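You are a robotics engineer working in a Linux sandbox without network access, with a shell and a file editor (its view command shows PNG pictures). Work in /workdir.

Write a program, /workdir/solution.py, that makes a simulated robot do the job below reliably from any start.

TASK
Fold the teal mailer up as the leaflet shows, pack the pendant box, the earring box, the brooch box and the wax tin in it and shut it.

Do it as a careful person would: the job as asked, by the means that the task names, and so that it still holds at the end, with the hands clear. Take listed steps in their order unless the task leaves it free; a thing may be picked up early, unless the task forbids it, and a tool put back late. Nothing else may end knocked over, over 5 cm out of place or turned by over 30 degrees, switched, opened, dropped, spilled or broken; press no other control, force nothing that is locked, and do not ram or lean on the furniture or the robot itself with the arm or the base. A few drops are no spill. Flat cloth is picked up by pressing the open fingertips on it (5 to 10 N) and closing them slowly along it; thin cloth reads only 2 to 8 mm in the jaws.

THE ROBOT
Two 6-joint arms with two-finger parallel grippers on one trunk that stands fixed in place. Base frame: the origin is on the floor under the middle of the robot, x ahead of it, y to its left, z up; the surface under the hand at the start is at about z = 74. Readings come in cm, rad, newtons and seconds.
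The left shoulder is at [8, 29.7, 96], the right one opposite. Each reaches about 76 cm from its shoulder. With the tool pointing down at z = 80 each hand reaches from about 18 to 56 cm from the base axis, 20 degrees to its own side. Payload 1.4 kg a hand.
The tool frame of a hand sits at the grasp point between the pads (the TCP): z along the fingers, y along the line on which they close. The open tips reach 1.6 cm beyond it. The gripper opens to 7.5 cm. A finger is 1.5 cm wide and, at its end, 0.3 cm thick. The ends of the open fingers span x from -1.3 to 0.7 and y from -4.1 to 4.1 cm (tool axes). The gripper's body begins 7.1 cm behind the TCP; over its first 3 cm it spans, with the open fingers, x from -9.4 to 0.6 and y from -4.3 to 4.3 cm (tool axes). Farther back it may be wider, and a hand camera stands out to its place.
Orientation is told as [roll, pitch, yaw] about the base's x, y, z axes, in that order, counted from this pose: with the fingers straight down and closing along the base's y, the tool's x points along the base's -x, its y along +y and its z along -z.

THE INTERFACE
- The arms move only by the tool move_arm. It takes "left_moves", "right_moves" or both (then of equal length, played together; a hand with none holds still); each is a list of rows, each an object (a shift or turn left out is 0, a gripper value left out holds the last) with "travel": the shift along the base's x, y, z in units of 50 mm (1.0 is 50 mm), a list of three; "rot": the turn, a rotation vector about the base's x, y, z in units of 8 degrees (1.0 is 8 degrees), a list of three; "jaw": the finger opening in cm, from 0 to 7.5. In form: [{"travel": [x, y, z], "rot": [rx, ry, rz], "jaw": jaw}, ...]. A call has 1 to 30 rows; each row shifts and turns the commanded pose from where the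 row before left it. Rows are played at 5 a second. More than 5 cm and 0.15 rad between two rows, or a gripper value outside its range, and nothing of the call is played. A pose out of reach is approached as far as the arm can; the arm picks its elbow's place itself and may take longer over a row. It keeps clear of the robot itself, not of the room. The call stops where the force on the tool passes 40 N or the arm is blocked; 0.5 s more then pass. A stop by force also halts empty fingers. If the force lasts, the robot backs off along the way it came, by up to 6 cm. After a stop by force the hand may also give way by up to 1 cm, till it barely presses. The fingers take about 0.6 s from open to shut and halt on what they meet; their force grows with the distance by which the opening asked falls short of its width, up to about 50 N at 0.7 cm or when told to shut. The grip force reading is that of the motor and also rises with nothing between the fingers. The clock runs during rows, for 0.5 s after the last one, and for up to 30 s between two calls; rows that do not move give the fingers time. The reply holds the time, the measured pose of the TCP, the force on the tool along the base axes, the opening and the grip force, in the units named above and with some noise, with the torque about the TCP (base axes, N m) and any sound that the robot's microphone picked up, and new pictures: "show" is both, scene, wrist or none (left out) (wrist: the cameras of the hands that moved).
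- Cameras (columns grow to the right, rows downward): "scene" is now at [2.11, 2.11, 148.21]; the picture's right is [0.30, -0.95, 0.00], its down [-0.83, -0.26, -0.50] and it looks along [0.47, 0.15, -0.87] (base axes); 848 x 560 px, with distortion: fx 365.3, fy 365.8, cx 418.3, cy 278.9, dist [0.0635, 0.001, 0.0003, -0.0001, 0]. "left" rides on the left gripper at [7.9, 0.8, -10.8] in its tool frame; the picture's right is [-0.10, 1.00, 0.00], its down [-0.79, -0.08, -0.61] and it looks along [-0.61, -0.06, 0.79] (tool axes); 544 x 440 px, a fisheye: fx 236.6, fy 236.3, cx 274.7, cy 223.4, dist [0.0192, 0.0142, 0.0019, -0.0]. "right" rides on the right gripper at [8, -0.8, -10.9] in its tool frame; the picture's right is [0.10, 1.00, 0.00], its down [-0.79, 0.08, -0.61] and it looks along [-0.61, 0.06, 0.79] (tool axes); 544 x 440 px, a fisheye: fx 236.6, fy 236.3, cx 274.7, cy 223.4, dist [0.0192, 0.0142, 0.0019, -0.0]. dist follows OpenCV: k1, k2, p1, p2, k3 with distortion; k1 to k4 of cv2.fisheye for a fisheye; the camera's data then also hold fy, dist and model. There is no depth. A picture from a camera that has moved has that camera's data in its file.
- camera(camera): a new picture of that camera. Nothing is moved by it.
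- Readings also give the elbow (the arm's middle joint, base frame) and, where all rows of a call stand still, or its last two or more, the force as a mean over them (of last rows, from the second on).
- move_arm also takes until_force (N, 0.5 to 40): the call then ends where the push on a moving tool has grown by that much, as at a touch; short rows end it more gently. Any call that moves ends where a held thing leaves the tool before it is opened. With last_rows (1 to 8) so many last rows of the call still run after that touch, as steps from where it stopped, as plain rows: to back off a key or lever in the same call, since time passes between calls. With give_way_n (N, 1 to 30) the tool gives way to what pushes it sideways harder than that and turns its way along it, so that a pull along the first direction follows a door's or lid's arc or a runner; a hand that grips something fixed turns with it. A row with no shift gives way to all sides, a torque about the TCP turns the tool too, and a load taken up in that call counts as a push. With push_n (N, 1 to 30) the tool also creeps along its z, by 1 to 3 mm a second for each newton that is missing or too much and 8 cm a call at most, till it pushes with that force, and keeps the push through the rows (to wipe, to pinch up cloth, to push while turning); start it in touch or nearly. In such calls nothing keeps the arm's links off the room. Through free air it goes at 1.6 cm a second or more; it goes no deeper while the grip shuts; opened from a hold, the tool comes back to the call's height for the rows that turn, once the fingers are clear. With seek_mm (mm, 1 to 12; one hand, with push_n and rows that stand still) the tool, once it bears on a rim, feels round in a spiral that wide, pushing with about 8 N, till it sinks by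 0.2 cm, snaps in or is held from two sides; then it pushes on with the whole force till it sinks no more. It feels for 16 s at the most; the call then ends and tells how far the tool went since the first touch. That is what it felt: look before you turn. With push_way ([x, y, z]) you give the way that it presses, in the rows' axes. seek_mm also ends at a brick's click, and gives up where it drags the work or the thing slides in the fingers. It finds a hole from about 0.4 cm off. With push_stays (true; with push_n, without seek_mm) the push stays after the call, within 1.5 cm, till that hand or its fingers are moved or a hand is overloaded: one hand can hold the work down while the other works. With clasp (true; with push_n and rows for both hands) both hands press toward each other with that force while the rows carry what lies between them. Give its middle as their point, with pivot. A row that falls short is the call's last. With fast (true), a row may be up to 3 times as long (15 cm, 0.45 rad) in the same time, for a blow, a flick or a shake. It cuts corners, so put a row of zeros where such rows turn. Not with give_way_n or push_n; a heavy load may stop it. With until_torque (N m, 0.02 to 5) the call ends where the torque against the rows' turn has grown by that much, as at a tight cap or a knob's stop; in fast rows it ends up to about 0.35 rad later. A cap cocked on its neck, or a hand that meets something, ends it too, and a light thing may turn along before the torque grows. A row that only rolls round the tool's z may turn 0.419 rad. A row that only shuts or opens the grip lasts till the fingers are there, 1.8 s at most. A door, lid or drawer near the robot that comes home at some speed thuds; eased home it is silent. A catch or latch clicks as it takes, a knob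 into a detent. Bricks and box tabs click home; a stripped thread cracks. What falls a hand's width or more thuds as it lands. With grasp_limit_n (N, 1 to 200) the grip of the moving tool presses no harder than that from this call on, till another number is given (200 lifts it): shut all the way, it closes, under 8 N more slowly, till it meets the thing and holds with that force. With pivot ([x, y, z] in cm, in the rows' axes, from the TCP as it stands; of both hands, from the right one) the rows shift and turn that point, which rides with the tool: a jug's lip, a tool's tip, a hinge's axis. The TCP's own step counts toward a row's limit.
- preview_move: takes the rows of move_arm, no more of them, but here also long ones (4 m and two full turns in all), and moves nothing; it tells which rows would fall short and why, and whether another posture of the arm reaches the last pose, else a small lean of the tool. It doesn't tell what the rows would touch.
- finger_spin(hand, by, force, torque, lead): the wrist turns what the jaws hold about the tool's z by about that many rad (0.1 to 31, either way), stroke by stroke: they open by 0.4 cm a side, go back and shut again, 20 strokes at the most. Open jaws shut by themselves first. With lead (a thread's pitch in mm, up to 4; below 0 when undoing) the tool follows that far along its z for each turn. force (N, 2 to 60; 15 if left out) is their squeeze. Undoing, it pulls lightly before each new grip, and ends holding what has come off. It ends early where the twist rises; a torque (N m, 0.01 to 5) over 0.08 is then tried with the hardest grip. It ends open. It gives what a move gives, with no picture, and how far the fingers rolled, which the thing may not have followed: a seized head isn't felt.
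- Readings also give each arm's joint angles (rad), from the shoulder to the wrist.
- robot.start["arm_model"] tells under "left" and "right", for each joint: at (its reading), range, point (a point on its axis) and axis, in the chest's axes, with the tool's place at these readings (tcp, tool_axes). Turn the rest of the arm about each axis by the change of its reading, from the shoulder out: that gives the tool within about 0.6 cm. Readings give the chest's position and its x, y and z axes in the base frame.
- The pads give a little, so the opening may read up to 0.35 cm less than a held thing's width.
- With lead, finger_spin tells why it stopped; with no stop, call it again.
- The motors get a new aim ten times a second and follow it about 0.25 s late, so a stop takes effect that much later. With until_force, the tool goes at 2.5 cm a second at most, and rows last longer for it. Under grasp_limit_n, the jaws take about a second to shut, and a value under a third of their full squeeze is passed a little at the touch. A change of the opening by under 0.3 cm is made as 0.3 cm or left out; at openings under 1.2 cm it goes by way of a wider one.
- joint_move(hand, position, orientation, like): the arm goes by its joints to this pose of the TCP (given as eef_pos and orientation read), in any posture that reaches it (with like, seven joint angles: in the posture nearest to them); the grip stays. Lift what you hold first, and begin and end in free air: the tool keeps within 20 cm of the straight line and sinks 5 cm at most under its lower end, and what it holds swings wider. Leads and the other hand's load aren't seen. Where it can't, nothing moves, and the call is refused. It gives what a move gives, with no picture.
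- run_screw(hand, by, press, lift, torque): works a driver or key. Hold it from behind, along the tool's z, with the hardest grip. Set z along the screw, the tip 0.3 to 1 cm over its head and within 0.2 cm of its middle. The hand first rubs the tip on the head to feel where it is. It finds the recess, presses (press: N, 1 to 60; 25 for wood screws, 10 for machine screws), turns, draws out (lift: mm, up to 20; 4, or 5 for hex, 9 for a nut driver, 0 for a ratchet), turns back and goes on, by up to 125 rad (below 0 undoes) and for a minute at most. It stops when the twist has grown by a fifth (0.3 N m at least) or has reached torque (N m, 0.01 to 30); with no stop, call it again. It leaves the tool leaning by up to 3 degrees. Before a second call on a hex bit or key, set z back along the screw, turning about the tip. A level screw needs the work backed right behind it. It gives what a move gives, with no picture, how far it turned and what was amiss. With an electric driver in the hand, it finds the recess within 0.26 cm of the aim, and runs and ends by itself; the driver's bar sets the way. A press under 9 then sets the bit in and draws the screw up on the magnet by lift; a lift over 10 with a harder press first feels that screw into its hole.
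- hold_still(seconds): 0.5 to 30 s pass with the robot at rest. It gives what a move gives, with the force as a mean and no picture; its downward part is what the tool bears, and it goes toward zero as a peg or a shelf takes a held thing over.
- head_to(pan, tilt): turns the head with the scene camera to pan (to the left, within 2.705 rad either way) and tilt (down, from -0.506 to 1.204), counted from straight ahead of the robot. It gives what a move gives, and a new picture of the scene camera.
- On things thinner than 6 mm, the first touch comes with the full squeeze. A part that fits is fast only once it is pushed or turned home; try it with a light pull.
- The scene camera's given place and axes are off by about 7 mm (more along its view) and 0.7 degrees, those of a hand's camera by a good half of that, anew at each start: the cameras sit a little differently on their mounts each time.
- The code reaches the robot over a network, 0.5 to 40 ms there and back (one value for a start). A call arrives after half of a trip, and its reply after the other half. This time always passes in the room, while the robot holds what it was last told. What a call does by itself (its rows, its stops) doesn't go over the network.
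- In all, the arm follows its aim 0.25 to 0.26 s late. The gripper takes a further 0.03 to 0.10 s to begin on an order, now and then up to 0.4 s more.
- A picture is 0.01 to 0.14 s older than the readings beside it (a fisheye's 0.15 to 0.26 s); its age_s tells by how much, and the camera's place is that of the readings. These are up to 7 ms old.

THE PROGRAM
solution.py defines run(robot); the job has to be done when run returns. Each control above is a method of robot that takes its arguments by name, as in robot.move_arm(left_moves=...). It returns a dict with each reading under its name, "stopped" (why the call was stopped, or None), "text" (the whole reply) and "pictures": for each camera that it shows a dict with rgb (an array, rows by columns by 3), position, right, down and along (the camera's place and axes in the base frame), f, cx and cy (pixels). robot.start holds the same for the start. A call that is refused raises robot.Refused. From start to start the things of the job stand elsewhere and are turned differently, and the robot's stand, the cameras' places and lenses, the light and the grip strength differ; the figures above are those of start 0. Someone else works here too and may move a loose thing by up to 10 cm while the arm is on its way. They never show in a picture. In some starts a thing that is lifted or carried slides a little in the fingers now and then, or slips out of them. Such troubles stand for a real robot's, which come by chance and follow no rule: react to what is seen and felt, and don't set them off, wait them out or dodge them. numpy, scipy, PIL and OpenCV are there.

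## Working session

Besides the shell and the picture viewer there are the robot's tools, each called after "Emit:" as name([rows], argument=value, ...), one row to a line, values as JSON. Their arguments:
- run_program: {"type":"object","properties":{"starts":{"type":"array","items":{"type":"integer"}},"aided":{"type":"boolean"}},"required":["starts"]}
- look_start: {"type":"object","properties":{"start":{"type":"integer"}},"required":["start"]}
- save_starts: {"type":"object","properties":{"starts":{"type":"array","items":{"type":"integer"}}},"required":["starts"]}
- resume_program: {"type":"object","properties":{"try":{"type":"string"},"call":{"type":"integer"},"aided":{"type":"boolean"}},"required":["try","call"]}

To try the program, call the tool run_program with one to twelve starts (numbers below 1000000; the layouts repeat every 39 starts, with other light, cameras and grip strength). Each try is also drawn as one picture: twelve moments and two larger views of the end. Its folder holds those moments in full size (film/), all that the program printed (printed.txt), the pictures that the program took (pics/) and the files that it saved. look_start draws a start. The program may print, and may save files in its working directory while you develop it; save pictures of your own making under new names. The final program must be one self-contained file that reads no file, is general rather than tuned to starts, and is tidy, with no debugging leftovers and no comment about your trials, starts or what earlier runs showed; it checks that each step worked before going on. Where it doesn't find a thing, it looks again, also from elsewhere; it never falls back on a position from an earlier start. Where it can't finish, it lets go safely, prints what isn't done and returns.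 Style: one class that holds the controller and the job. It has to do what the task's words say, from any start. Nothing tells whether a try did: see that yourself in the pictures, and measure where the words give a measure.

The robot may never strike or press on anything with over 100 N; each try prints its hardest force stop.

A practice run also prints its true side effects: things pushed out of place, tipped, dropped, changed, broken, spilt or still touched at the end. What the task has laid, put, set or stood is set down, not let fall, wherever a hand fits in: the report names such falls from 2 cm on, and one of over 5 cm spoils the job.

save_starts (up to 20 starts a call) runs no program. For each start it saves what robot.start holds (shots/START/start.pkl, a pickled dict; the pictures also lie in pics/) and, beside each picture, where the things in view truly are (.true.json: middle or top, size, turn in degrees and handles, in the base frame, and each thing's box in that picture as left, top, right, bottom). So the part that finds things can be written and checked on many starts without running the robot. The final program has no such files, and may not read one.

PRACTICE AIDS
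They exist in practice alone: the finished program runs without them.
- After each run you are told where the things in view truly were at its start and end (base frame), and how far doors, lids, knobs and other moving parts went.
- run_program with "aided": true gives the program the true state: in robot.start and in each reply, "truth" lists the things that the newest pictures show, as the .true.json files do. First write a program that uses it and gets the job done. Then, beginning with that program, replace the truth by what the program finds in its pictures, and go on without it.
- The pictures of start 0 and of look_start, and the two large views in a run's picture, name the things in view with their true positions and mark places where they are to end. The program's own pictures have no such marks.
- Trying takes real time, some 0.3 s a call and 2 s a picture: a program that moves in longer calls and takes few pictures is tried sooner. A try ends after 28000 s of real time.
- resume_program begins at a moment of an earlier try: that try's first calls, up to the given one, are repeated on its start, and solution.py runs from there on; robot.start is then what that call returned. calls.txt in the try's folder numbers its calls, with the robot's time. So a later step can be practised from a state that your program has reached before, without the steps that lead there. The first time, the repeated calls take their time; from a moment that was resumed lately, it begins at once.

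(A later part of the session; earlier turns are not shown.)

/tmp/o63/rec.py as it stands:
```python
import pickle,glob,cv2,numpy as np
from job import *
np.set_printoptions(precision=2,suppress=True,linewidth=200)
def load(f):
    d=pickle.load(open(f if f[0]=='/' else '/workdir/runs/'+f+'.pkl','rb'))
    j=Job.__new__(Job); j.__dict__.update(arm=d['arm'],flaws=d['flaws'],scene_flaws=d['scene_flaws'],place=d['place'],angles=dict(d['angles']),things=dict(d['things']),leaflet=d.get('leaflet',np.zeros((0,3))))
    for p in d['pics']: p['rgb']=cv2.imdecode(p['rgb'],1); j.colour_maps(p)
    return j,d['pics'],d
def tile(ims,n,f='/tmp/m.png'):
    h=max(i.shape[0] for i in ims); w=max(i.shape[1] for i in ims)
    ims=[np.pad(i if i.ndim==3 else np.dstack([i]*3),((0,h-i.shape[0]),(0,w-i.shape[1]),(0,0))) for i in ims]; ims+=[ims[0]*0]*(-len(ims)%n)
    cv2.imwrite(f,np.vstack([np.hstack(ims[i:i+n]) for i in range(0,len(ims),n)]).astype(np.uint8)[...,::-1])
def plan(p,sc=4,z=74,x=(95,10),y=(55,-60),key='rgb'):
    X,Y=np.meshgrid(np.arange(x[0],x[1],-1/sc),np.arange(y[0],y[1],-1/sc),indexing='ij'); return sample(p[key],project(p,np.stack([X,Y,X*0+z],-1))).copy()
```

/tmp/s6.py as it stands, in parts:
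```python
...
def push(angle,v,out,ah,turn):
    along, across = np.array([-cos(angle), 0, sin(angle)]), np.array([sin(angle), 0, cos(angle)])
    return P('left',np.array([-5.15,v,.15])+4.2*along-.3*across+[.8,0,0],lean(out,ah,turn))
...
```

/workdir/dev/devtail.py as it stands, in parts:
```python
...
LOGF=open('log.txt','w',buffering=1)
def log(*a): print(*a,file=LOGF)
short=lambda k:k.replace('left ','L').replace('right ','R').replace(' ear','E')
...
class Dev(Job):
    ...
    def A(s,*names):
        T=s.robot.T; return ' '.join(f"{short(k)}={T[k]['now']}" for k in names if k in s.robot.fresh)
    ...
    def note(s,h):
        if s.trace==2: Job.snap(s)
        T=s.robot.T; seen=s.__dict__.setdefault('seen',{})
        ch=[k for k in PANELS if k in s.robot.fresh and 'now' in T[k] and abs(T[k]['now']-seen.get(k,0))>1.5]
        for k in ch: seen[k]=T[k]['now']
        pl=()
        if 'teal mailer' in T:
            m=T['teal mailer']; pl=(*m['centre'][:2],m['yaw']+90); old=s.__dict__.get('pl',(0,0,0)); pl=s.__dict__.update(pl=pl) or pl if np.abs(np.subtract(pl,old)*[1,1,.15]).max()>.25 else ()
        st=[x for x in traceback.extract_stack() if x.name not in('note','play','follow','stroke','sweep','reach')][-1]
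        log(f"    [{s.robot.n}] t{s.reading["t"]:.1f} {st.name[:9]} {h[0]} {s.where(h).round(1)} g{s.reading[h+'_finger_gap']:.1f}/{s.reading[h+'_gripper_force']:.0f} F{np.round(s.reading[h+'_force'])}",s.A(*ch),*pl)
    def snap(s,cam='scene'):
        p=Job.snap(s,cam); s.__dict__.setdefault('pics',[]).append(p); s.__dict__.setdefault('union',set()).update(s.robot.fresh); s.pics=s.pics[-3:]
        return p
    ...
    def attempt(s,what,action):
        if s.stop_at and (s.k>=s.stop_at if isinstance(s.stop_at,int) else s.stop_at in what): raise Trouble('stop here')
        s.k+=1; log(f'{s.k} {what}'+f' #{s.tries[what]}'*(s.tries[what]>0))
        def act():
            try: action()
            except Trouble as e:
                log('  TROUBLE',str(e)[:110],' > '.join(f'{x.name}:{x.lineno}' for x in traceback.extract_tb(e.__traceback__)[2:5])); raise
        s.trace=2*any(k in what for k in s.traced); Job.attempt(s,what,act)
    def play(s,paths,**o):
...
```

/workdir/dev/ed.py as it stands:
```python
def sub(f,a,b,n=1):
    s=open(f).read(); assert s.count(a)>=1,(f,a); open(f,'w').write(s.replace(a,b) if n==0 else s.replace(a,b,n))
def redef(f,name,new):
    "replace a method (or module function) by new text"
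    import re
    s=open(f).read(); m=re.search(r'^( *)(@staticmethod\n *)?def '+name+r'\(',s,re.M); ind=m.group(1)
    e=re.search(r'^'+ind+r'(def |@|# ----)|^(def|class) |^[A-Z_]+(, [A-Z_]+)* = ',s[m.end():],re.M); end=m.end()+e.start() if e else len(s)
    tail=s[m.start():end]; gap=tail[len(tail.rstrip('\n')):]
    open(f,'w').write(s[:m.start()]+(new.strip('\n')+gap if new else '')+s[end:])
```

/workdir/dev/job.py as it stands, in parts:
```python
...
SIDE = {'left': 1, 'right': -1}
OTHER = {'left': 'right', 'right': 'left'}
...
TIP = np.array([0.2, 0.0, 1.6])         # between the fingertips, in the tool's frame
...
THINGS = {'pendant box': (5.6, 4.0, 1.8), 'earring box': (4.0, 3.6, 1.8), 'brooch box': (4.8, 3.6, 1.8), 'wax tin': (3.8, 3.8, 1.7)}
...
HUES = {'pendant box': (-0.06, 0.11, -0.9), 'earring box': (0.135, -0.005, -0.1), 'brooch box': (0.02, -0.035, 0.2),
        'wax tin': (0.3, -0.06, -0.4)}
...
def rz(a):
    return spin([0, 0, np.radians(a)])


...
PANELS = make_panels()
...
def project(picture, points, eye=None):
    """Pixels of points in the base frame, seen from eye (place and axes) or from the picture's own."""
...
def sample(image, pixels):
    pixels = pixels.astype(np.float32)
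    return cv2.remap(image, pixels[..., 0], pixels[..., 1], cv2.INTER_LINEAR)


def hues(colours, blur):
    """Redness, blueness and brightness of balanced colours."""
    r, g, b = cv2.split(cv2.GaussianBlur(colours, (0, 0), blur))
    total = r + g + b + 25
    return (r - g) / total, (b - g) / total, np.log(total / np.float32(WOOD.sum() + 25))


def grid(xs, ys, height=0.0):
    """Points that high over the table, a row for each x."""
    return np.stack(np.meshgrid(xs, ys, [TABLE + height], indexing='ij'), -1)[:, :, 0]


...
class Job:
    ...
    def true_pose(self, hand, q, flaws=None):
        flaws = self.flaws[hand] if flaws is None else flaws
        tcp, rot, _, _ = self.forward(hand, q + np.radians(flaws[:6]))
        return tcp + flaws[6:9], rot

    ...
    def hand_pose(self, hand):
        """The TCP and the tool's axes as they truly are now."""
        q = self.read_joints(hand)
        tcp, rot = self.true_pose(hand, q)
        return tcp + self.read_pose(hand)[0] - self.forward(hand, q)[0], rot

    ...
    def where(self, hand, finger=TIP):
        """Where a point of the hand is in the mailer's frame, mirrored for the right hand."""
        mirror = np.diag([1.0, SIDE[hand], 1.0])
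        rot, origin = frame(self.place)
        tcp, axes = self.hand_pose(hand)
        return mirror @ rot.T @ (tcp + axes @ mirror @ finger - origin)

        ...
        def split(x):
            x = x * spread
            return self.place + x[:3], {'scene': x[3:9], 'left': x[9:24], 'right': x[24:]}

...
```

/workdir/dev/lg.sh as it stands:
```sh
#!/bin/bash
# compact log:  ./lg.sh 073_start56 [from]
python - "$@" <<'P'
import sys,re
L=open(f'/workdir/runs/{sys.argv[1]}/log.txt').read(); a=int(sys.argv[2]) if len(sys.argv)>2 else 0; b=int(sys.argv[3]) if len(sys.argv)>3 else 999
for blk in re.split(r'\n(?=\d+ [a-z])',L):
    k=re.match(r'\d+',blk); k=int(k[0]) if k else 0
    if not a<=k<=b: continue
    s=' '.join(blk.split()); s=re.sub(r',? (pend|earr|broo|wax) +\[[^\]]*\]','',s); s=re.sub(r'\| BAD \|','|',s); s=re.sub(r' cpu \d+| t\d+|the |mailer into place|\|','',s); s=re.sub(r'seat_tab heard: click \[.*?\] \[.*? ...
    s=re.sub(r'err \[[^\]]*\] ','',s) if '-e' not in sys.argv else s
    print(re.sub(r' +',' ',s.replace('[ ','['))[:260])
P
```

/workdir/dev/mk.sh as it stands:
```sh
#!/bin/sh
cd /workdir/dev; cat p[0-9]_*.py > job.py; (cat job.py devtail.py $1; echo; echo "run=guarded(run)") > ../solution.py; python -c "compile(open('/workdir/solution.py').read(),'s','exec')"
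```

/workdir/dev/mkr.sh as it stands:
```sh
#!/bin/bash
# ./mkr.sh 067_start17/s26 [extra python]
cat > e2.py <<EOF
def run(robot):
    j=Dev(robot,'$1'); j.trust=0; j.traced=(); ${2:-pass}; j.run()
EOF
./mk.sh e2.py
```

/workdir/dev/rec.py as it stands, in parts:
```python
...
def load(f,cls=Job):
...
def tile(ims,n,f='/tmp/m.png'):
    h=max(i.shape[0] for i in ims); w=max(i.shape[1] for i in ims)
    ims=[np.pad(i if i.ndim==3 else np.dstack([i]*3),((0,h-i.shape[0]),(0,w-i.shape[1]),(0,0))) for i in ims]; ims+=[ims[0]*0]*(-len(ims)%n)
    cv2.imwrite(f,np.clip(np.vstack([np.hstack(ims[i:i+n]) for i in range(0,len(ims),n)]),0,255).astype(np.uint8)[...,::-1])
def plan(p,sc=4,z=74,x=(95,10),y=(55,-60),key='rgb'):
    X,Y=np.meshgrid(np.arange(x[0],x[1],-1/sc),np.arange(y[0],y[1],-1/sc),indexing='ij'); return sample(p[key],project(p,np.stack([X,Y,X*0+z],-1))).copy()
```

```bash
cd /workdir/dev; ./lg.sh 092_start82 9 | cut -c1-200; echo; ./lg.sh 092_start115; echo; ./lg.sh 092_start84 9; echo; ./lg.sh 092_start94 7; echo; ./lg.sh 092_start112 12 | cut -c1-220
```

```text
9 raise back wall [172] P[40.6 0.2 0.7] back=78? lid=6? fit 0.013
10 raise front wall [181] sweep stopped in row 5 (right hand): force on tool passed its limit at 40 N (readings are from after stop); commanded pose is now me [-0.9, 1.7, 0.0] [-0.6, -0.1, 4.3] TROUBL
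11 raise front wall #1 [205] P[43.6 0.6 -6.4] front=55 BAD front 62/55 fit 0.019
12 raise front wall #2 [220] P[44.3 0.8 -9.4] front=79? fit 0.021
13 draw [229] P[42.7 0.2 0.7] front=76? fit 0.020
14 fold left back ear in [243] P[42.9 0.5 0.7] LbackE=81 fit 0.021
15 fold left front ear in [257] P[43. 0.7 0.1] LfrontE=80 fit 0.021
16 fold right back ear in [271] P[43.1 0.7 0.1] RbackE=63? fit 0.021
17 fold right back ear in #1 [285] P[43.1 0.7 0.1] RbackE=67? fit 0.021
18 fold right back ear in #2 [299] P[43.1 0.7 0.2] RbackE=71? fit 0.021
19 fold right front ear in [313] P[43.1 0.7 0.1] RfrontE=82 fit 0.022
20 lift left wall [329] P[42. 0.5 -0.7] Louter=48 BAD Linner 8/1 fit 0.022
21 crease left wall [348] P[42.1 0.7 -0.6] Louter=42 Ltop=50 BAD Linner 8/1 fit 0.022
22 roll left wall in [392] P[42.5 0.5 0.1] front=81? back=83? LfrontE=90 LbackE=90? Louter=90 Ltop=75 Linner=104 BAD Linner 90/104 fit 0.020
23 press left tab home [395] bear heard: click [2.4, 1.6, 18.7] [0.2, -0.9, 0.3] [400] P[42.4 0.5 0.3] front=88? back=88? Ltop=85 Linner=94 fit 0.022
24 lift right wall [416] P[42.7 0.7 1.1] Router=5 Rtop=27 BAD Rtop 11/27, Rinner 14/-1 fit 0.021
25 lift right wall #1 [432] P[42.8 0.9 2. ] BAD Rtop 13/28, Rinner 15/-1 fit 0.022
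26 lift right wall #2 [437] lift_side stopped in row 5 (right hand): force on tool passed its limit at 40 N (readings are from after stop); commanded pose is now me [0.6, 0.8, 0.1] [1.0, -1.6, 1.8] TR
27 lift right wall #3 [460] P[42.8 1.5 1.8] BAD Ltop 92/85, Rtop 14/28, Rinner 14/-0 fit 0.017
28 draw #1 [469] P[42.1 0.2 0.2] BAD Ltop 92/85, Rtop 14/28, Rinner 14/-0 fit 0.016

[54] P[44.5 -8.1 1.9] BAD wax none fit 0.010
1 find things [64] P[44.5 -8. 2. ] BAD wax none fit 0.013
2 find things #1 [73] P[44.5 -8. 2. ] BAD wax none fit 0.012
3 find things #2 [82] P[44.5 -8. 2. ] BAD wax none fit 0.013
4 find things #3 [91] P[44.5 -8. 2. ] BAD wax none fit 0.012
5 find things #4 [100] P[44.5 -8. 1.9] BAD wax none fit 0.013
6 find things #5 [109] P[44.5 -8. 1.9] BAD wax none fit 0.013

9 raise back wall [172] P[40.5 0.1 -3.3] back=80? lid=4? fit 0.014
10 push #2 [179] P[41.8 0.1 -1. ] fit 0.015
11 raise front wall [188] sweep stopped in row 15 (right hand): force on tool passed its limit at 40 N (readings are from after stop); commanded pose is now m [-0.4, -1.5, 2.0] [0.5, -1.0, 3.3] TROUBLE a move was cut short (stopped in row 15 (right hand): forc

7 raise back wall [143] P[39.1 -0.6 -2.3] back=78? fit 0.015
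8 push #2 [150] P[41.4 -0.3 -0.2] fit 0.015
9 raise front wall [163] travel left hand out of reach, approached as far as arm can: row 2 (row 2: arm would meet other arm; short by 2.1 cm and 0.0 rad) [0.5, 0.4, -0.2] [3.0, 1.4, 14.7] [164] travel left hand out of reach, approached as far as arm can: row 

12 push #6 [179] P[39.5 -4.5 12.3] fit 0.006
13 push #7 [186] P[39.1 -0.5 5. ] fit 0.007
14 push #8 [193] P[39.6 -0.8 1. ] fit 0.007
15 push #9 [200] P[40.3 -0.9 4. ] fit 0.007
16 push #10 [207] P[40.5 -1.1 2.3] fit 0.007
17 push #11 [214] P[40.6 0.3 1.1] fit 0.006
18 prise up a wing [227] P[40.9 0.1 1.9] Lwing=14? fit 0.007
19 lift lid [241] P[40.7 0.3 3.2] back=39? Lwing=18? fit 0.010
20 raise back wall [256] P[40.6 0.4 3.6] back=79? lid=3? fit 0.010
21 push #12 [263] P[40.6 0.4 3.6] fit 0.010
22 push #13 [270] P[40.6 0.3 3.5] fit 0.010
23 push #14 [277] P[40.6 0.4 3.8] fit 0.010
24 raise front wall [295] P[40.6 0.2 3.8] front=79? back=68? fit 0.013
25 fold left back ear in [309] P[40.6 0.3 3.8] back=71? lid=0? LbackE=78 fit 0.014
26 fold left front ear in [323] P[40.6 0.3 3.8] LfrontE=79 fit 0.014
27 draw [332] P[42. 0. 0.3] front=75? fit 0.014
28 fold right back ear in [346] P[42. 0.1 0.8] RbackE=78? fit 0.015
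29 fold right front ear in [360] P[42. 0.1 0.8] RfrontE=84 fit 0.015
30 lift left wall [376] P[41.7 -0.2 0.1] Louter=48 BAD Linner 8/1 fit 0.016
31 crease left wall [395] P[41.6 -0.2 0.1] Louter=38 Ltop=40 Linner=13 fit 0.016
32 roll left wall in [439] P[42.1 -0.1 -0.2] front=80? back=80? RbackE=71? Louter=52 Linner=70 BAD Ltop 20/41, Linner 92/70 fit 0.014
33 roll left wall in #1 [449] roll_side stopped in row 13 (left hand): force on tool passed its limit at 45 N (readings are from after stop); commanded pose is now me [-2.7, 2.1, 8.3] [0.6, 0.4, 4.4] TROUBLE a move was c
34 fold left back ear in #1 [469] P[40.3 -3.4 8.2] back=66? LbackE=47? Louter=41 BAD LfrontE 16/77, Ltop 100/40, Linner 89/70 fit 0.020
35 draw #1 [478] P[41.6 -0.2 -0.5] front=76? LbackE=66? BAD Ltop 29/40, Linner 83/70 fit 0.017
36 fold left back ear in #2 [492] P[39.8 -2.4 6.4] LfrontE=76 LbackE=72? BAD LfrontE 70/76, Ltop 31/40, Linner 80/70 fit 0.015
37 draw #2 [501] P[41.8 -0.1 -0.4] BAD LfrontE 69/76, Ltop 33/40, Linner 79/70 fit 0.016
38 roll left wall in #2 [545] P[42.3 -0.1 -1.1] front=79? back=79? LfrontE=79 Louter=52 BAD Ltop 65/40, Linner 46/71 fit 0.015
39 roll left wall in #3 [589] P[42.7 -0.2 -1.6] RfrontE=78 LbackE=45? RbackE=64? Linner=73 Lwing=8 BAD Ltop 26/40, Linner 88/73 fit 0.015
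40 fold left back ear in #3 [603] P[40.7 -2.6 6.1] front=76? back=63? LbackE=72? Linner=64 BAD LfrontE 70/79, Ltop 21/41, Linner 85/64 fit 0.015
41 draw #3 [612] P[41.7 -0.4 -0.7] BAD LfrontE 72/79, Ltop 22/41, Linner 84/64 fit 0.016
42 fold right back ear in #1 [626] P[41.7 -0.3 -0.6] RbackE=79 Louter=48 Ltop=34 Linner=73 Lwing=10? BAD Ltop 26/34, Linner 82/73 fit 0.016
43 roll left wall in #4 [670] P[42.1 -0.4 -1.4] front=79? back=79? RfrontE=75 LbackE=44? RbackE=71? Louter=52 Ltop=40 Lwing=8 BAD LfrontE 85/79, Ltop 22/40, Linner 92/73 fit 0.015
44 fold left back ear in #4 [684] P[40. -2.7 6.7] back=66? LbackE=56? Louter=41 BAD LfrontE 88/77, RbackE 63/70, Ltop 29/40, Linner 85/73 fit 0.016
45 draw #4 [693] P[41.6 -0.3 -0.6] front=76? LbackE=66? Lwing=11? BAD LfrontE 71/77, Ltop 30/40, Linner 83/73 fit 0.016
46 fold left back ear in #5 [707] P[40.6 -0.3 7.5] front=73? back=61? LfrontE=74 LbackE=101 Lwing=8 BAD LfrontE 68/74, Ltop 35/40, Linner 78/72 fit 0.016
47 raise back wall #1 [721] P[37.3 0.2 22.6] back=70? lid=17? tuck=5? RbackE=68? Louter=44 Lwing=-2 fit 0.018
48 draw #5 [730] P[41.6 -0.2 0.2] lid=22? tuck=2? LbackE=98? BAD LfrontE 66/75 fit 0.016
49 fold left front ear in #1 [744] P[43.8 -2.1 -2.3] front=63? lid=25? LfrontE=79 LbackE=90? Linner=70 BAD Ltop 44/38 fit 0.016
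50 draw #6 [753] P[41.6 -0.2 -0.7] BAD Ltop 48/38, Linner 62/70 fit 0.016
```

```bash
cd /workdir/dev; cat > /tmp/e.py <<'EOF'
from ed import *
sub('devtail.py',"def log(*a): print(*a,file=LOGF)","TRF=open('trace.txt','w',buffering=1)\ndef trace(*a): print(*a,file=TRF)\ndef log(*a): print(*a,file=LOGF); trace(*a)")
sub('devtail.py',"        if s.trace==2: Job.snap(s)\n","        names=[x.name for x in traceback.extract_stack()]\n        if s.trace==2 and 'park' not in names: s.robot.camera(camera='scene'); fresh=s.robot.fresh\n        else: fresh=set()\n        if 'park' in names and 'let_go' not in names: return\n")
sub('devtail.py',"ch=[k for k in PANELS if k in s.robot.fresh and 'now'","ch=[k for k in PANELS if k in fresh and 'now'")
sub('devtail.py',"""        log(f"    [{s.robot.n}] t{s.reading["t"]:.1f} {st.name[:9]} {h[0]} {s.where(h).round(1)} g{s.reading[h+'_finger_gap']:.1f}/{s.reading[h+'_gripper_force']:.0f} F{np.round(s.reading[h+'_force'])}",s.A(*ch),*pl)""",
"""        V=lambda a,n=1:','.join(f'{x:.{n}f}' for x in a); o=OTHER[h]; q=s.true_pose(h,s.joints[h]); t=s.hand_pose(h); lag=np.diag([1,SIDE[h],1])@rz(-s.place[2])@(t[0]+t[1]@TIP-q[0]-q[1]@TIP)
        trace(f" {s.robot.n} {st.name[:6]} {h[0]} {V(s.where(h))} e{V(lag)} g{s.reading[h+'_finger_gap']:.1f}/{s.reading[h+'_gripper_force']:.0f} F{V(s.reading[h+'_force'],0)}"+(f" o {V(s.where(o))} F{V(s.reading[o+'_force'],0)}" if s.push[o].any() else ''),s.A(*ch),*pl)""")
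sub('devtail.py',"s.trace=2*any(k in what for k in s.traced)","s.trace=1+any(k in what for k in s.traced)")
EOF
PYTHONPATH=. python /tmp/e.py; cat > e1.py <<'EOF'
def run(robot):
    j=Dev(robot); j.trust=0; j.traced=('front wall','ear in','lift the left','lift the right','crease','roll','wing in','tuck','shut'); j.run()
EOF
cat > tr.sh <<'EOF'
#!/bin/bash
# ./tr.sh run from [to]
python - "$@" <<'P'
import sys,re
L=open(f'/workdir/runs/{sys.argv[1]}/trace.txt').read(); a=int(sys.argv[2]) if len(sys.argv)>2 else 0; b=int(sys.argv[3]) if len(sys.argv)>3 else (a or 999)
for blk in re.split(r'\n(?=\d+ [a-z])',L):
    k=re.match(r'\d+',blk); k=int(k[0]) if k else 0
    if a<=k<=b:
        for l in blk.split('\n'):
            l=re.sub(r' +',' ',l).replace('-0.0','0').replace('.0,',',').replace('-0,','0,'); l=re.sub(r'g0.0/\d+ ','',l); l=re.sub(r' cpu \d+|err \[[^\]]*\] ','',l); l=re.sub(r'=(-?\d+)\.\d',r'=\1',l); print(l[:135])
P
EOF
./mkr.sh 092_start82/s09 "j.traced=('front wall',); j.stop_at=11; j.sweep=lambda h,b,A,finger=TIP,step=1.2:[Job.sweep(j,h,b,[a],finger,step) for a in A]"
cat > /tmp/h.py <<'EOF'
from rec import *
j,p,d=load('092_start115/rec00'); j.leaflet=d['leaflet']
print(j.table, j.leaflet[:,:2].round(0).tolist()[10:70:3], d['true_things'])
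tile([p[0]['rgb'][:330,150:700],plan(p[0],3.9)],2)
EOF
PYTHONPATH=.:$PYTHONPATH python /tmp/h.py; grep -h "crease the" -A3 ../runs/0{73,76,85,86,92}*/log.txt | grep -o "[LR]outer=[0-9]*[^|]*" | tr '\n' ';'
```

```text
(np.float64(27.5), np.float64(-56.0), np.float64(59.5)) [[84.0, -28.0], [78.0, -24.0], [78.0, -22.0], [78.0, -18.0], [78.0, -16.0], [78.0, -12.0], [78.0, -10.0], [78.0, -6.0], [78.0, -4.0], [78.0, -0.0], [78.0, 2.0], [78.0, 6.0], [78.0, 8.0], [78.0, 12.0], [78.0, 14.0], [92.0, 18.0], [98.0, 20.0], [98.0, 24.0], [98.0, 26.0], [98.0, 30.0]] {'pendant box': array([ 56.46,  13.24, -50.78]), 'earring box': array([  58.06,  -25.96, -166.78]), 'brooch box': array([ 52.16, -36.06,  20.22]), 'wax tin': array([ 71.96,  13.94, -34.78])}
Louter=33 Ltop=50 Linner=3 ;Router=33 Rtop=50 ;Louter=35 Ltop=51 ;Louter=90 Ltop=66 Linner=114 ;Louter=35 Ltop=52 ;Router=35 Rtop=52 ;Router=33 Rtop=53 ;Louter=36 Ltop=50 ;Louter=39 Ltop=47 Linner=6 ;Router=45 Rtop=50 ;Louter=36 Ltop=49 Linner=4 ;Router=34 Rtop=52 ;Router=31 Rtop=52 ;Louter=41 Ltop=53 ;Louter=89 Ltop=72 Linner=101 ;Louter=35 Ltop=48 Linner=3 ;Router=40 Rtop=49 ;Louter=38 Ltop=52 ;Router=41 Rtop=52 ;Louter=39 Ltop=54 ;Louter=52 Ltop=49 Linner=65 Lwing=6 ;Louter=37 Ltop=4 Linner=46 ;Louter=52 Ltop=34 Linner=72 ;Louter=36 Ltop=52 ;Router=39 Rtop=50 ;Louter=39 Ltop=54 ;Router=39 Rtop=52 ;Louter=38 Ltop=40 Linner=13 ;Louter=52 Linner=70 ;Louter=42 Ltop=50 ;Louter=90 Ltop=75 Linner=104 ;
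```

Emit:
resume_program(try="092_start82", call=172, aided=true)

```text
start 82: the program ran to its end; ended at 420 s after 79 calls; force stops 0; side effects: none; picture: runs/093_start82/film.png
truly, at the start (base frame, cm): teal mailer middle [49.4, -5.5, 74.1], turned -91.0 degrees; pendant box middle [57.4, 17.2, 74.9], turned -144.0 degrees; teal mailer inside top [49.8, -5.5, 74.3], turned -91.0 degrees; earring box middle [68.7, -24.7, 74.9], turned 102.0 degrees; brooch box middle [45.2, -30.4, 74.9], turned -18.0 degrees; wax tin middle [72.1, 9.7, 74.8], turned -78.0 degrees; teal mailer right front ear middle [41.6, -16.1, 74.1], turned to -0.0 degrees (shut 90.0, open 0.0); teal mailer front wall middle [41.6, -5.4, 74.1], turned to 0.0 degrees (shut 90.0, open 0.0); teal mailer right outer wall middle [49.2, -17.0, 74.1], turned to -0.0 degrees (shut 90.0, open 0.0); teal mailer right wall top middle [49.2, -20.0, 74.1], turned to -0.0 degrees (shut 90.0, open 0.0); teal mailer right inner wall middle [49.1, -22.9, 74.1], turned to -0.0 degrees (shut 90.0, open 0.0); teal mailer left front ear middle [41.9, 5.3, 74.1], turned to -0.0 degrees (shut 90.0, open 0.0); teal mailer right back ear middle [56.9, -16.4, 74.1], turned to 0.0 degrees (shut 90.0, open 0.0); teal mailer back wall middle [57.2, -5.7, 74.1], turned to -0.0 degrees (shut 90.0, open 0.0); teal mailer left outer wall middle [49.6, 6.0, 74.1], turned to -0.0 degrees (shut 90.0, open 0.0); teal mailer left wall top middle [49.7, 9.0, 74.1], turned to -0.0 degrees (shut 90.0, open 0.0)
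truly, at the end (base frame, cm): teal mailer middle [41.2, -0.3, 74.1], turned -90.0 degrees; pendant box middle [48.6, 30.6, 74.9], turned -90.0 degrees; teal mailer inside top [41.6, -0.3, 74.3], turned -90.0 degrees; earring box middle [48.5, -31.1, 74.9], turned 89.0 degrees; brooch box middle [38.5, -31.2, 74.9], turned 90.0 degrees; wax tin middle [38.8, 30.3, 74.8], turned -96.0 degrees; teal mailer left inner wall middle [41.1, 17.1, 74.2], turned to 0.1 degrees (shut 90.0, open 0.0); teal mailer right inner wall middle [41.2, -17.6, 74.2], turned to -0.0 degrees (shut 90.0, open 0.0); teal mailer right front ear middle [35.7, -11.0, 76.6], turned to -0.8 degrees (shut 90.0, open 0.0); teal mailer left front ear middle [35.6, 10.4, 76.6], turned to -0.8 degrees (shut 90.0, open 0.0); teal mailer left wall top middle [41.1, 14.2, 74.2], turned to -0.1 degrees (shut 90.0, open 0.0); teal mailer right wall top middle [41.2, -14.7, 74.2], turned to 0.3 degrees (shut 90.0, open 0.0); teal mailer left outer wall middle [41.1, 11.2, 74.2], turned to 0.1 degrees (shut 90.0, open 0.0); teal mailer right outer wall middle [41.2, -11.8, 74.2], turned to 0.0 degrees (shut 90.0, open 0.0); teal mailer left lid wing middle [48.5, 9.3, 84.3], turned to 15.8 degrees (shut 90.0, open 0.0); teal mailer right lid wing middle [49.1, -9.8, 84.1], turned to 0.1 degrees (shut 90.0, open 0.0)
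truly, parts that move: teal mailer right front ear turns from 90 (shut) to 0 (open) degrees: -0 at the start, -11.8 to 1.4 on the way, -0.8 at the end; teal mailer front wall turns from 90 (shut) to 0 (open) degrees: 0 at the start, 0 to 140.3 on the way, 81.2 at the end; teal mailer right outer wall turns from 90 (shut) to 0 (open) degrees: -0 at the start, -0 to 1.2 on the way, 0 at the end; teal mailer right wall top turns from 90 (shut) to 0 (open) degrees: -0 at the start, -0 to 0.4 on the way, 0.3 at the end; teal mailer right inner wall turns from 90 (shut) to 0 (open) degrees: -0 at the start, -0 to -0 on the way, -0 at the end; teal mailer left front ear turns from 90 (shut) to 0 (open) degrees: -0 at the start, -11.8 to -0 on the way, -0.8 at the end; teal mailer right back ear turns from 90 (shut) to 0 (open) degrees: 0 at the start, -7.4 to 0 on the way, -1.1 at the end; teal mailer back wall turns from 90 (shut) to 0 (open) degrees: -0 at the start, -0.1 to 80.6 on the way, 73.4 at the end
Not done: fold the left front ear in, and all that follows it (stop here).
```

```bash
cd /workdir/dev; ./tr.sh 093_start82
```

```text
10 raise the front wall
 174 travel l -12.1,-2.5,0.9 e-0.1,0,-0.1 F0,2,2 back=80 lid=4 41.2 -0.1 0.0
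 176 travel r 4.2,4.5,14.6 e0,0,0 F-3,-2,0 Lwing=15
 178 <lambd r 6.5,4.5,14.6 e0.1,0,0.0 F-2,0,-1 
 180 <lambd r 8.7,4.5,14.2 e0,0,0.1 F-2,-1,-0 back=73
 182 <lambd r 10.7,4.4,13.4 e-0.1,-0.1,0.1 F-2,0,-0 back=70
 184 <lambd r 12.9,4.5,12.3 e0,0,0.1 F-4,-1,-0 41.5 -0.1 0.0
 186 raise_ l -8.9,-2.6,0.6 e-0.2,-0.1,-0.1 F0,1,0 
 188 travel r 1,2.3,1.7 e0,-0.2,0.1 F0,-1,0 back=69
 190 bear r 1.6,2.2,0.8 e0.6,-0.2,0.1 F3,1,10 front=7
 192 bear r 1.1,2.7,0.1 e0,0.3,-0.6 F2,2,16 front=14
 194 raise_ l -9.4,-2.5,0.1 e-0.7,0,-0.6 F-2,-1,-2 o 1.1,2.7,0.1 F2,1,17 
 196 <lambd l -8.7,-2.5,2.8 e-0.2,0,-0.3 F-3,1,-4 o 1.1,2.8,0.1 F1,1,17 front=38
 198 <lambd l -7.5,-2.4,3.7 e-0.3,0.1,-0.3 F-5,-1,1 o 1,2.8,0.0 F3,2,13 front=55
 200 <lambd l -6.5,-2.4,4.0 e-0.3,0.1,-0.3 F-4,0,0 o 1.1,2.8,0.0 F3,1,15 front=68
 202 <lambd l -5.2,-2.4,4.1 e-0.2,0.1,-0.3 F-4,0,1 o 1.1,2.8,0.0 F2,2,16 front=86
 204 <lambd l -4.1,-2.5,3.9 e-0.1,0,-0.3 F-4,3,2 o 1.1,2.8,0.0 F3,2,15 front=104
 206 <lambd l -3.2,-2.4,3.4 e-0.2,0.1,-0.3 F-4,-1,3 o 1.1,2.8,0.0 F2,2,15 front=119
 208 <lambd l -2.6,-2.4,3.0 e-0.2,0.1,-0.3 F-5,1,3 o 1.1,2.8,0.0 F2,2,15 front=130
 210 <lambd l -2.1,-2.3,2.5 e-0.3,0.2,-0.3 F-12,1,9 o 1.1,2.8,0.0 F3,2,14 front=139 LfrontE=-6 RfrontE=-6
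 213 <lambd l -2.8,-2.5,3.3 e-0.2,0,-0.3 F0,0,-1 o 1.1,2.8,0.0 F2,0,17 front=126 LfrontE=-0 RfrontE=-0
 215 <lambd l -4.1,-2.6,4.0 e-0.1,-0.1,-0.2 F0,-2,-2 o 1.1,2.8,0.0 F2,0,15 front=106
 217 <lambd l -5.5,-2.4,4.2 e-0.1,0.1,-0.1 F1,0,-1 o 1.1,2.8,0.0 F2,1,16 front=87
 219 <lambd l -6.9,-2.5,4.0 e0,0,-0.1 F0,-2,-0 o 1.1,2.8,0.0 F3,1,17 front=81
 221 raise_ l -8,-2.6,6.8 e-0.1,-0.1,-0.3 F1,0,-1 o 1.1,2.8,0.0 F2,1,16 
 [227] t372 P[40.6 0.1 0.8] | front=80? back=67? lid=3? | fit 0.014
11 fold the left back ear in
 228 travel r -0.2,2.5,1.6 e0,-0.1,0.1 F0,0,1 41.1 -0.3 0.0
 229 bear r -0.5,2.9,0.5 e-0.3,0.2,-0.2 F0,1,8 
 230 bear r -0.9,3,0.2 e-0.6,0.4,-0.5 F-1,-2,21 
 231 travel l 8,15.6,1.5 e-0.1,-0.1,0.1 F0,1,1 o -0.9,3,0.2 F-1,-3,22 
 232 <lambd l 8.4,13.5,1.3 e0.4,1.5,-0.5 F0,8,3 o -0.9,3,0.2 F-1,-2,22 
 233 <lambd l 7.2,13.6,1.9 e1.1,1.1,0.2 F3,4,1 o -0.9,3,0.2 F0,-3,22 
 234 <lambd l 5.8,13.3,2.3 e1,1,0.1 F1,7,4 o -0.9,3,0.2 F-1,-3,22 
 235 <lambd l 4.7,12.6,2.6 e1,1,0.1 F-2,8,4 o -0.8,3,0.2 F-1,-4,22 
 236 <lambd l 3,10.6,2.7 e0.1,0,-0.1 F0,0,0 o -0.8,3,0.2 F-1,-4,23 
 237 <lambd l 2.4,9.3,2.7 e0,-0.1,-0.1 F1,1,-1 o -0.8,3,0.2 F0,-4,22 
 238 <lambd l 2.3,7.9,2.7 e0,-0.3,0 F-1,2,2 o -0.8,3,0.2 F-1,-4,22 
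 239 <lambd l 2.6,6.7,2.5 e0.1,-0.2,0.0 F-3,1,1 o -0.8,3,0.2 F-2,-3,22 
 240 <lambd l 3,6,2.4 e0.1,-0.2,0.2 F-2,1,1 o -0.8,3,0.2 F-1,-2,22 
 242 <lambd l 2.4,6.9,2.3 e0,0,-0.2 F0,0,-1 o -0.8,3,0.2 F-1,-4,21 
 243 <lambd l 2.2,8.1,2.5 e-0.1,-0.1,-0.2 F0,0,-1 o -0.8,3,0.2 F-1,-3,22 
 244 <lambd l 2.7,10.3,2.7 e-0.1,-0.1,-0.1 F1,-2,-1 o -0.8,3,0.2 F-1,-2,22 
 245 fold_e l 2.7,14.3,4.7 e0,-0.1,-0.1 F1,0,-2 o -0.8,3,0.2 F0,-4,22 
 [251] t420 P[40.6 0.1 0.5] | back=73? LbackE=78? | fit 0.016
```

View /tmp/m.png

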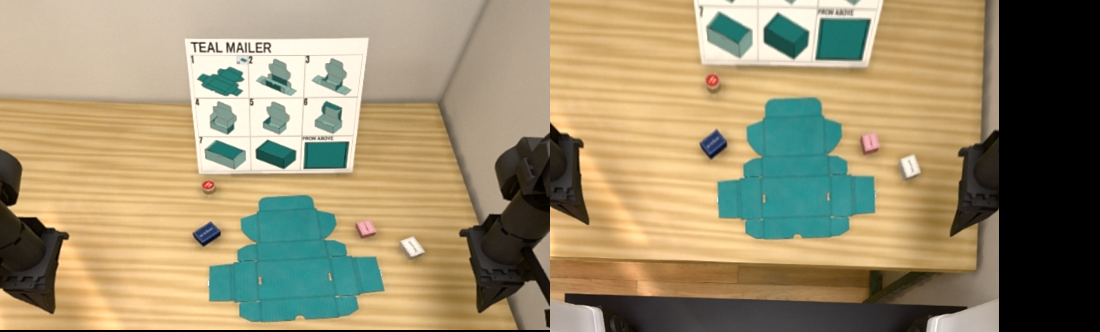

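```bash
cd /workdir/runs; grep -l "fold_ear [lr] " */log.txt | tail -4; r=$(grep -l "fold_ear [lr] " */log.txt | tail -1); grep -m1 -A12 "back ear in" $r | cut -c1-130; cd ../dev; cat > /tmp/h.py <<'EOF'
from rec import *
for f in ['092_start115/rec00','092_start82/rec00','092_start107/rec00','092_start84/rec00','092_start94/rec00','092_start112/rec00','085_start74/rec00','085_start78/rec00','085_start91/rec00','085_start100/rec00']:
    j,p,d=load(f); o=''
    for name in ['wax tin']:
        near=d['true_things'][name]; span=np.arange(-9,9,.4); points=grid(span+near[0],span+near[1],THINGS[name][2])
        seen=np.dstack(hues(sample(p[0]['balanced'],project(p[0],points)),1.5)); seen[..., :2] *= np.exp(0.6 * np.maximum(seen[..., 2:], -0.6))
        like = np.exp(-0.5 * (((seen - HUES[name]) / [0.055, 0.04, 0.45])**2).sum(2)); score = cv2.blur(like, (5, 5)) - 1.5 * cv2.blur(like, (33, 33))
        print(f,near.round(0),seen[20:25,20:25].mean((0,1)),seen[20:25,20:25].std((0,1)),score.max().round(2))
EOF
PYTHONPATH=.:$PYTHONPATH python /tmp/h.py; cat vt.py | head -40; ls ../shots | wc -l
```

```text
092_start115/rec00 [ 72.  14. -35.] [ 0.17 -0.08 -0.31] [0.04 0.01 0.02] 0.25
092_start82/rec00 [ 72.  10. -78.] [ 0.23 -0.07 -0.37] [0.03 0.01 0.03] 0.56
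092_start107/rec00 [ 62.  13. -54.] [ 0.2  -0.06 -0.29] [0.05 0.01 0.01] 0.48
092_start84/rec00 [ 29.  31. -33.] [ 0.26 -0.07 -0.31] [0.02 0.   0.02] 0.71
092_start94/rec00 [ 53.  22. 140.] [ 0.19 -0.08 -0.32] [0.06 0.01 0.02] 0.59
092_start112/rec00 [ 46.  12. 162.] [ 0.24 -0.06 -0.37] [0.03 0.   0.02] 0.61
085_start74/rec00 [52. 21. 22.] [ 0.25 -0.06 -0.24] [0.04 0.01 0.03] 0.74
085_start78/rec00 [46. 35. 91.] [ 0.23 -0.06 -0.26] [0.03 0.01 0.02] 0.54
085_start91/rec00 [ 53.   2. -57.] [ 0.21 -0.06 -0.38] [0.03 0.01 0.01] 0.38
085_start100/rec00 [ 45.  13. -96.] [ 0.23 -0.06 -0.25] [0.03 0.01 0.03] 0.52
import sys,os
os.environ['OMP_NUM_THREADS']=os.environ['OPENBLAS_NUM_THREADS']='1'
from vf import *
cv2.setNumThreads(1)
from multiprocessing import Pool
fs=[f[14:-4] for a in sys.argv[1:] for f in sorted(glob.glob('/workdir/runs/'+a+'.pkl'))]
def one(f):
    j,pics,d=load(f); j.place=d['true_place']; o=[]; t=time.process_time()
    for name in THINGS:
        tr=d['true_things'].get(name)
        for p in pics:
            j.things={k:0 for k in THINGS if k!=name}; j.notice(p); s=j.things.get(name)
            if s is None: o.append('   -   '); continue
            if tr is None: o.append('?'+str(s.round())); continue
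            e=s-tr; o.append('%.1f/%3.0f'%(np.hypot(*e[:2]),0 if name=='wax tin' else (e[2]+90)%180-90))
        o.append('|')
    return f[:3]+f[-8:]+' '+' '.join(o)+' %.0fs'%(time.process_time()-t)
with Pool(2) as p:
    for o in p.imap(one,fs): print(o)
39
```

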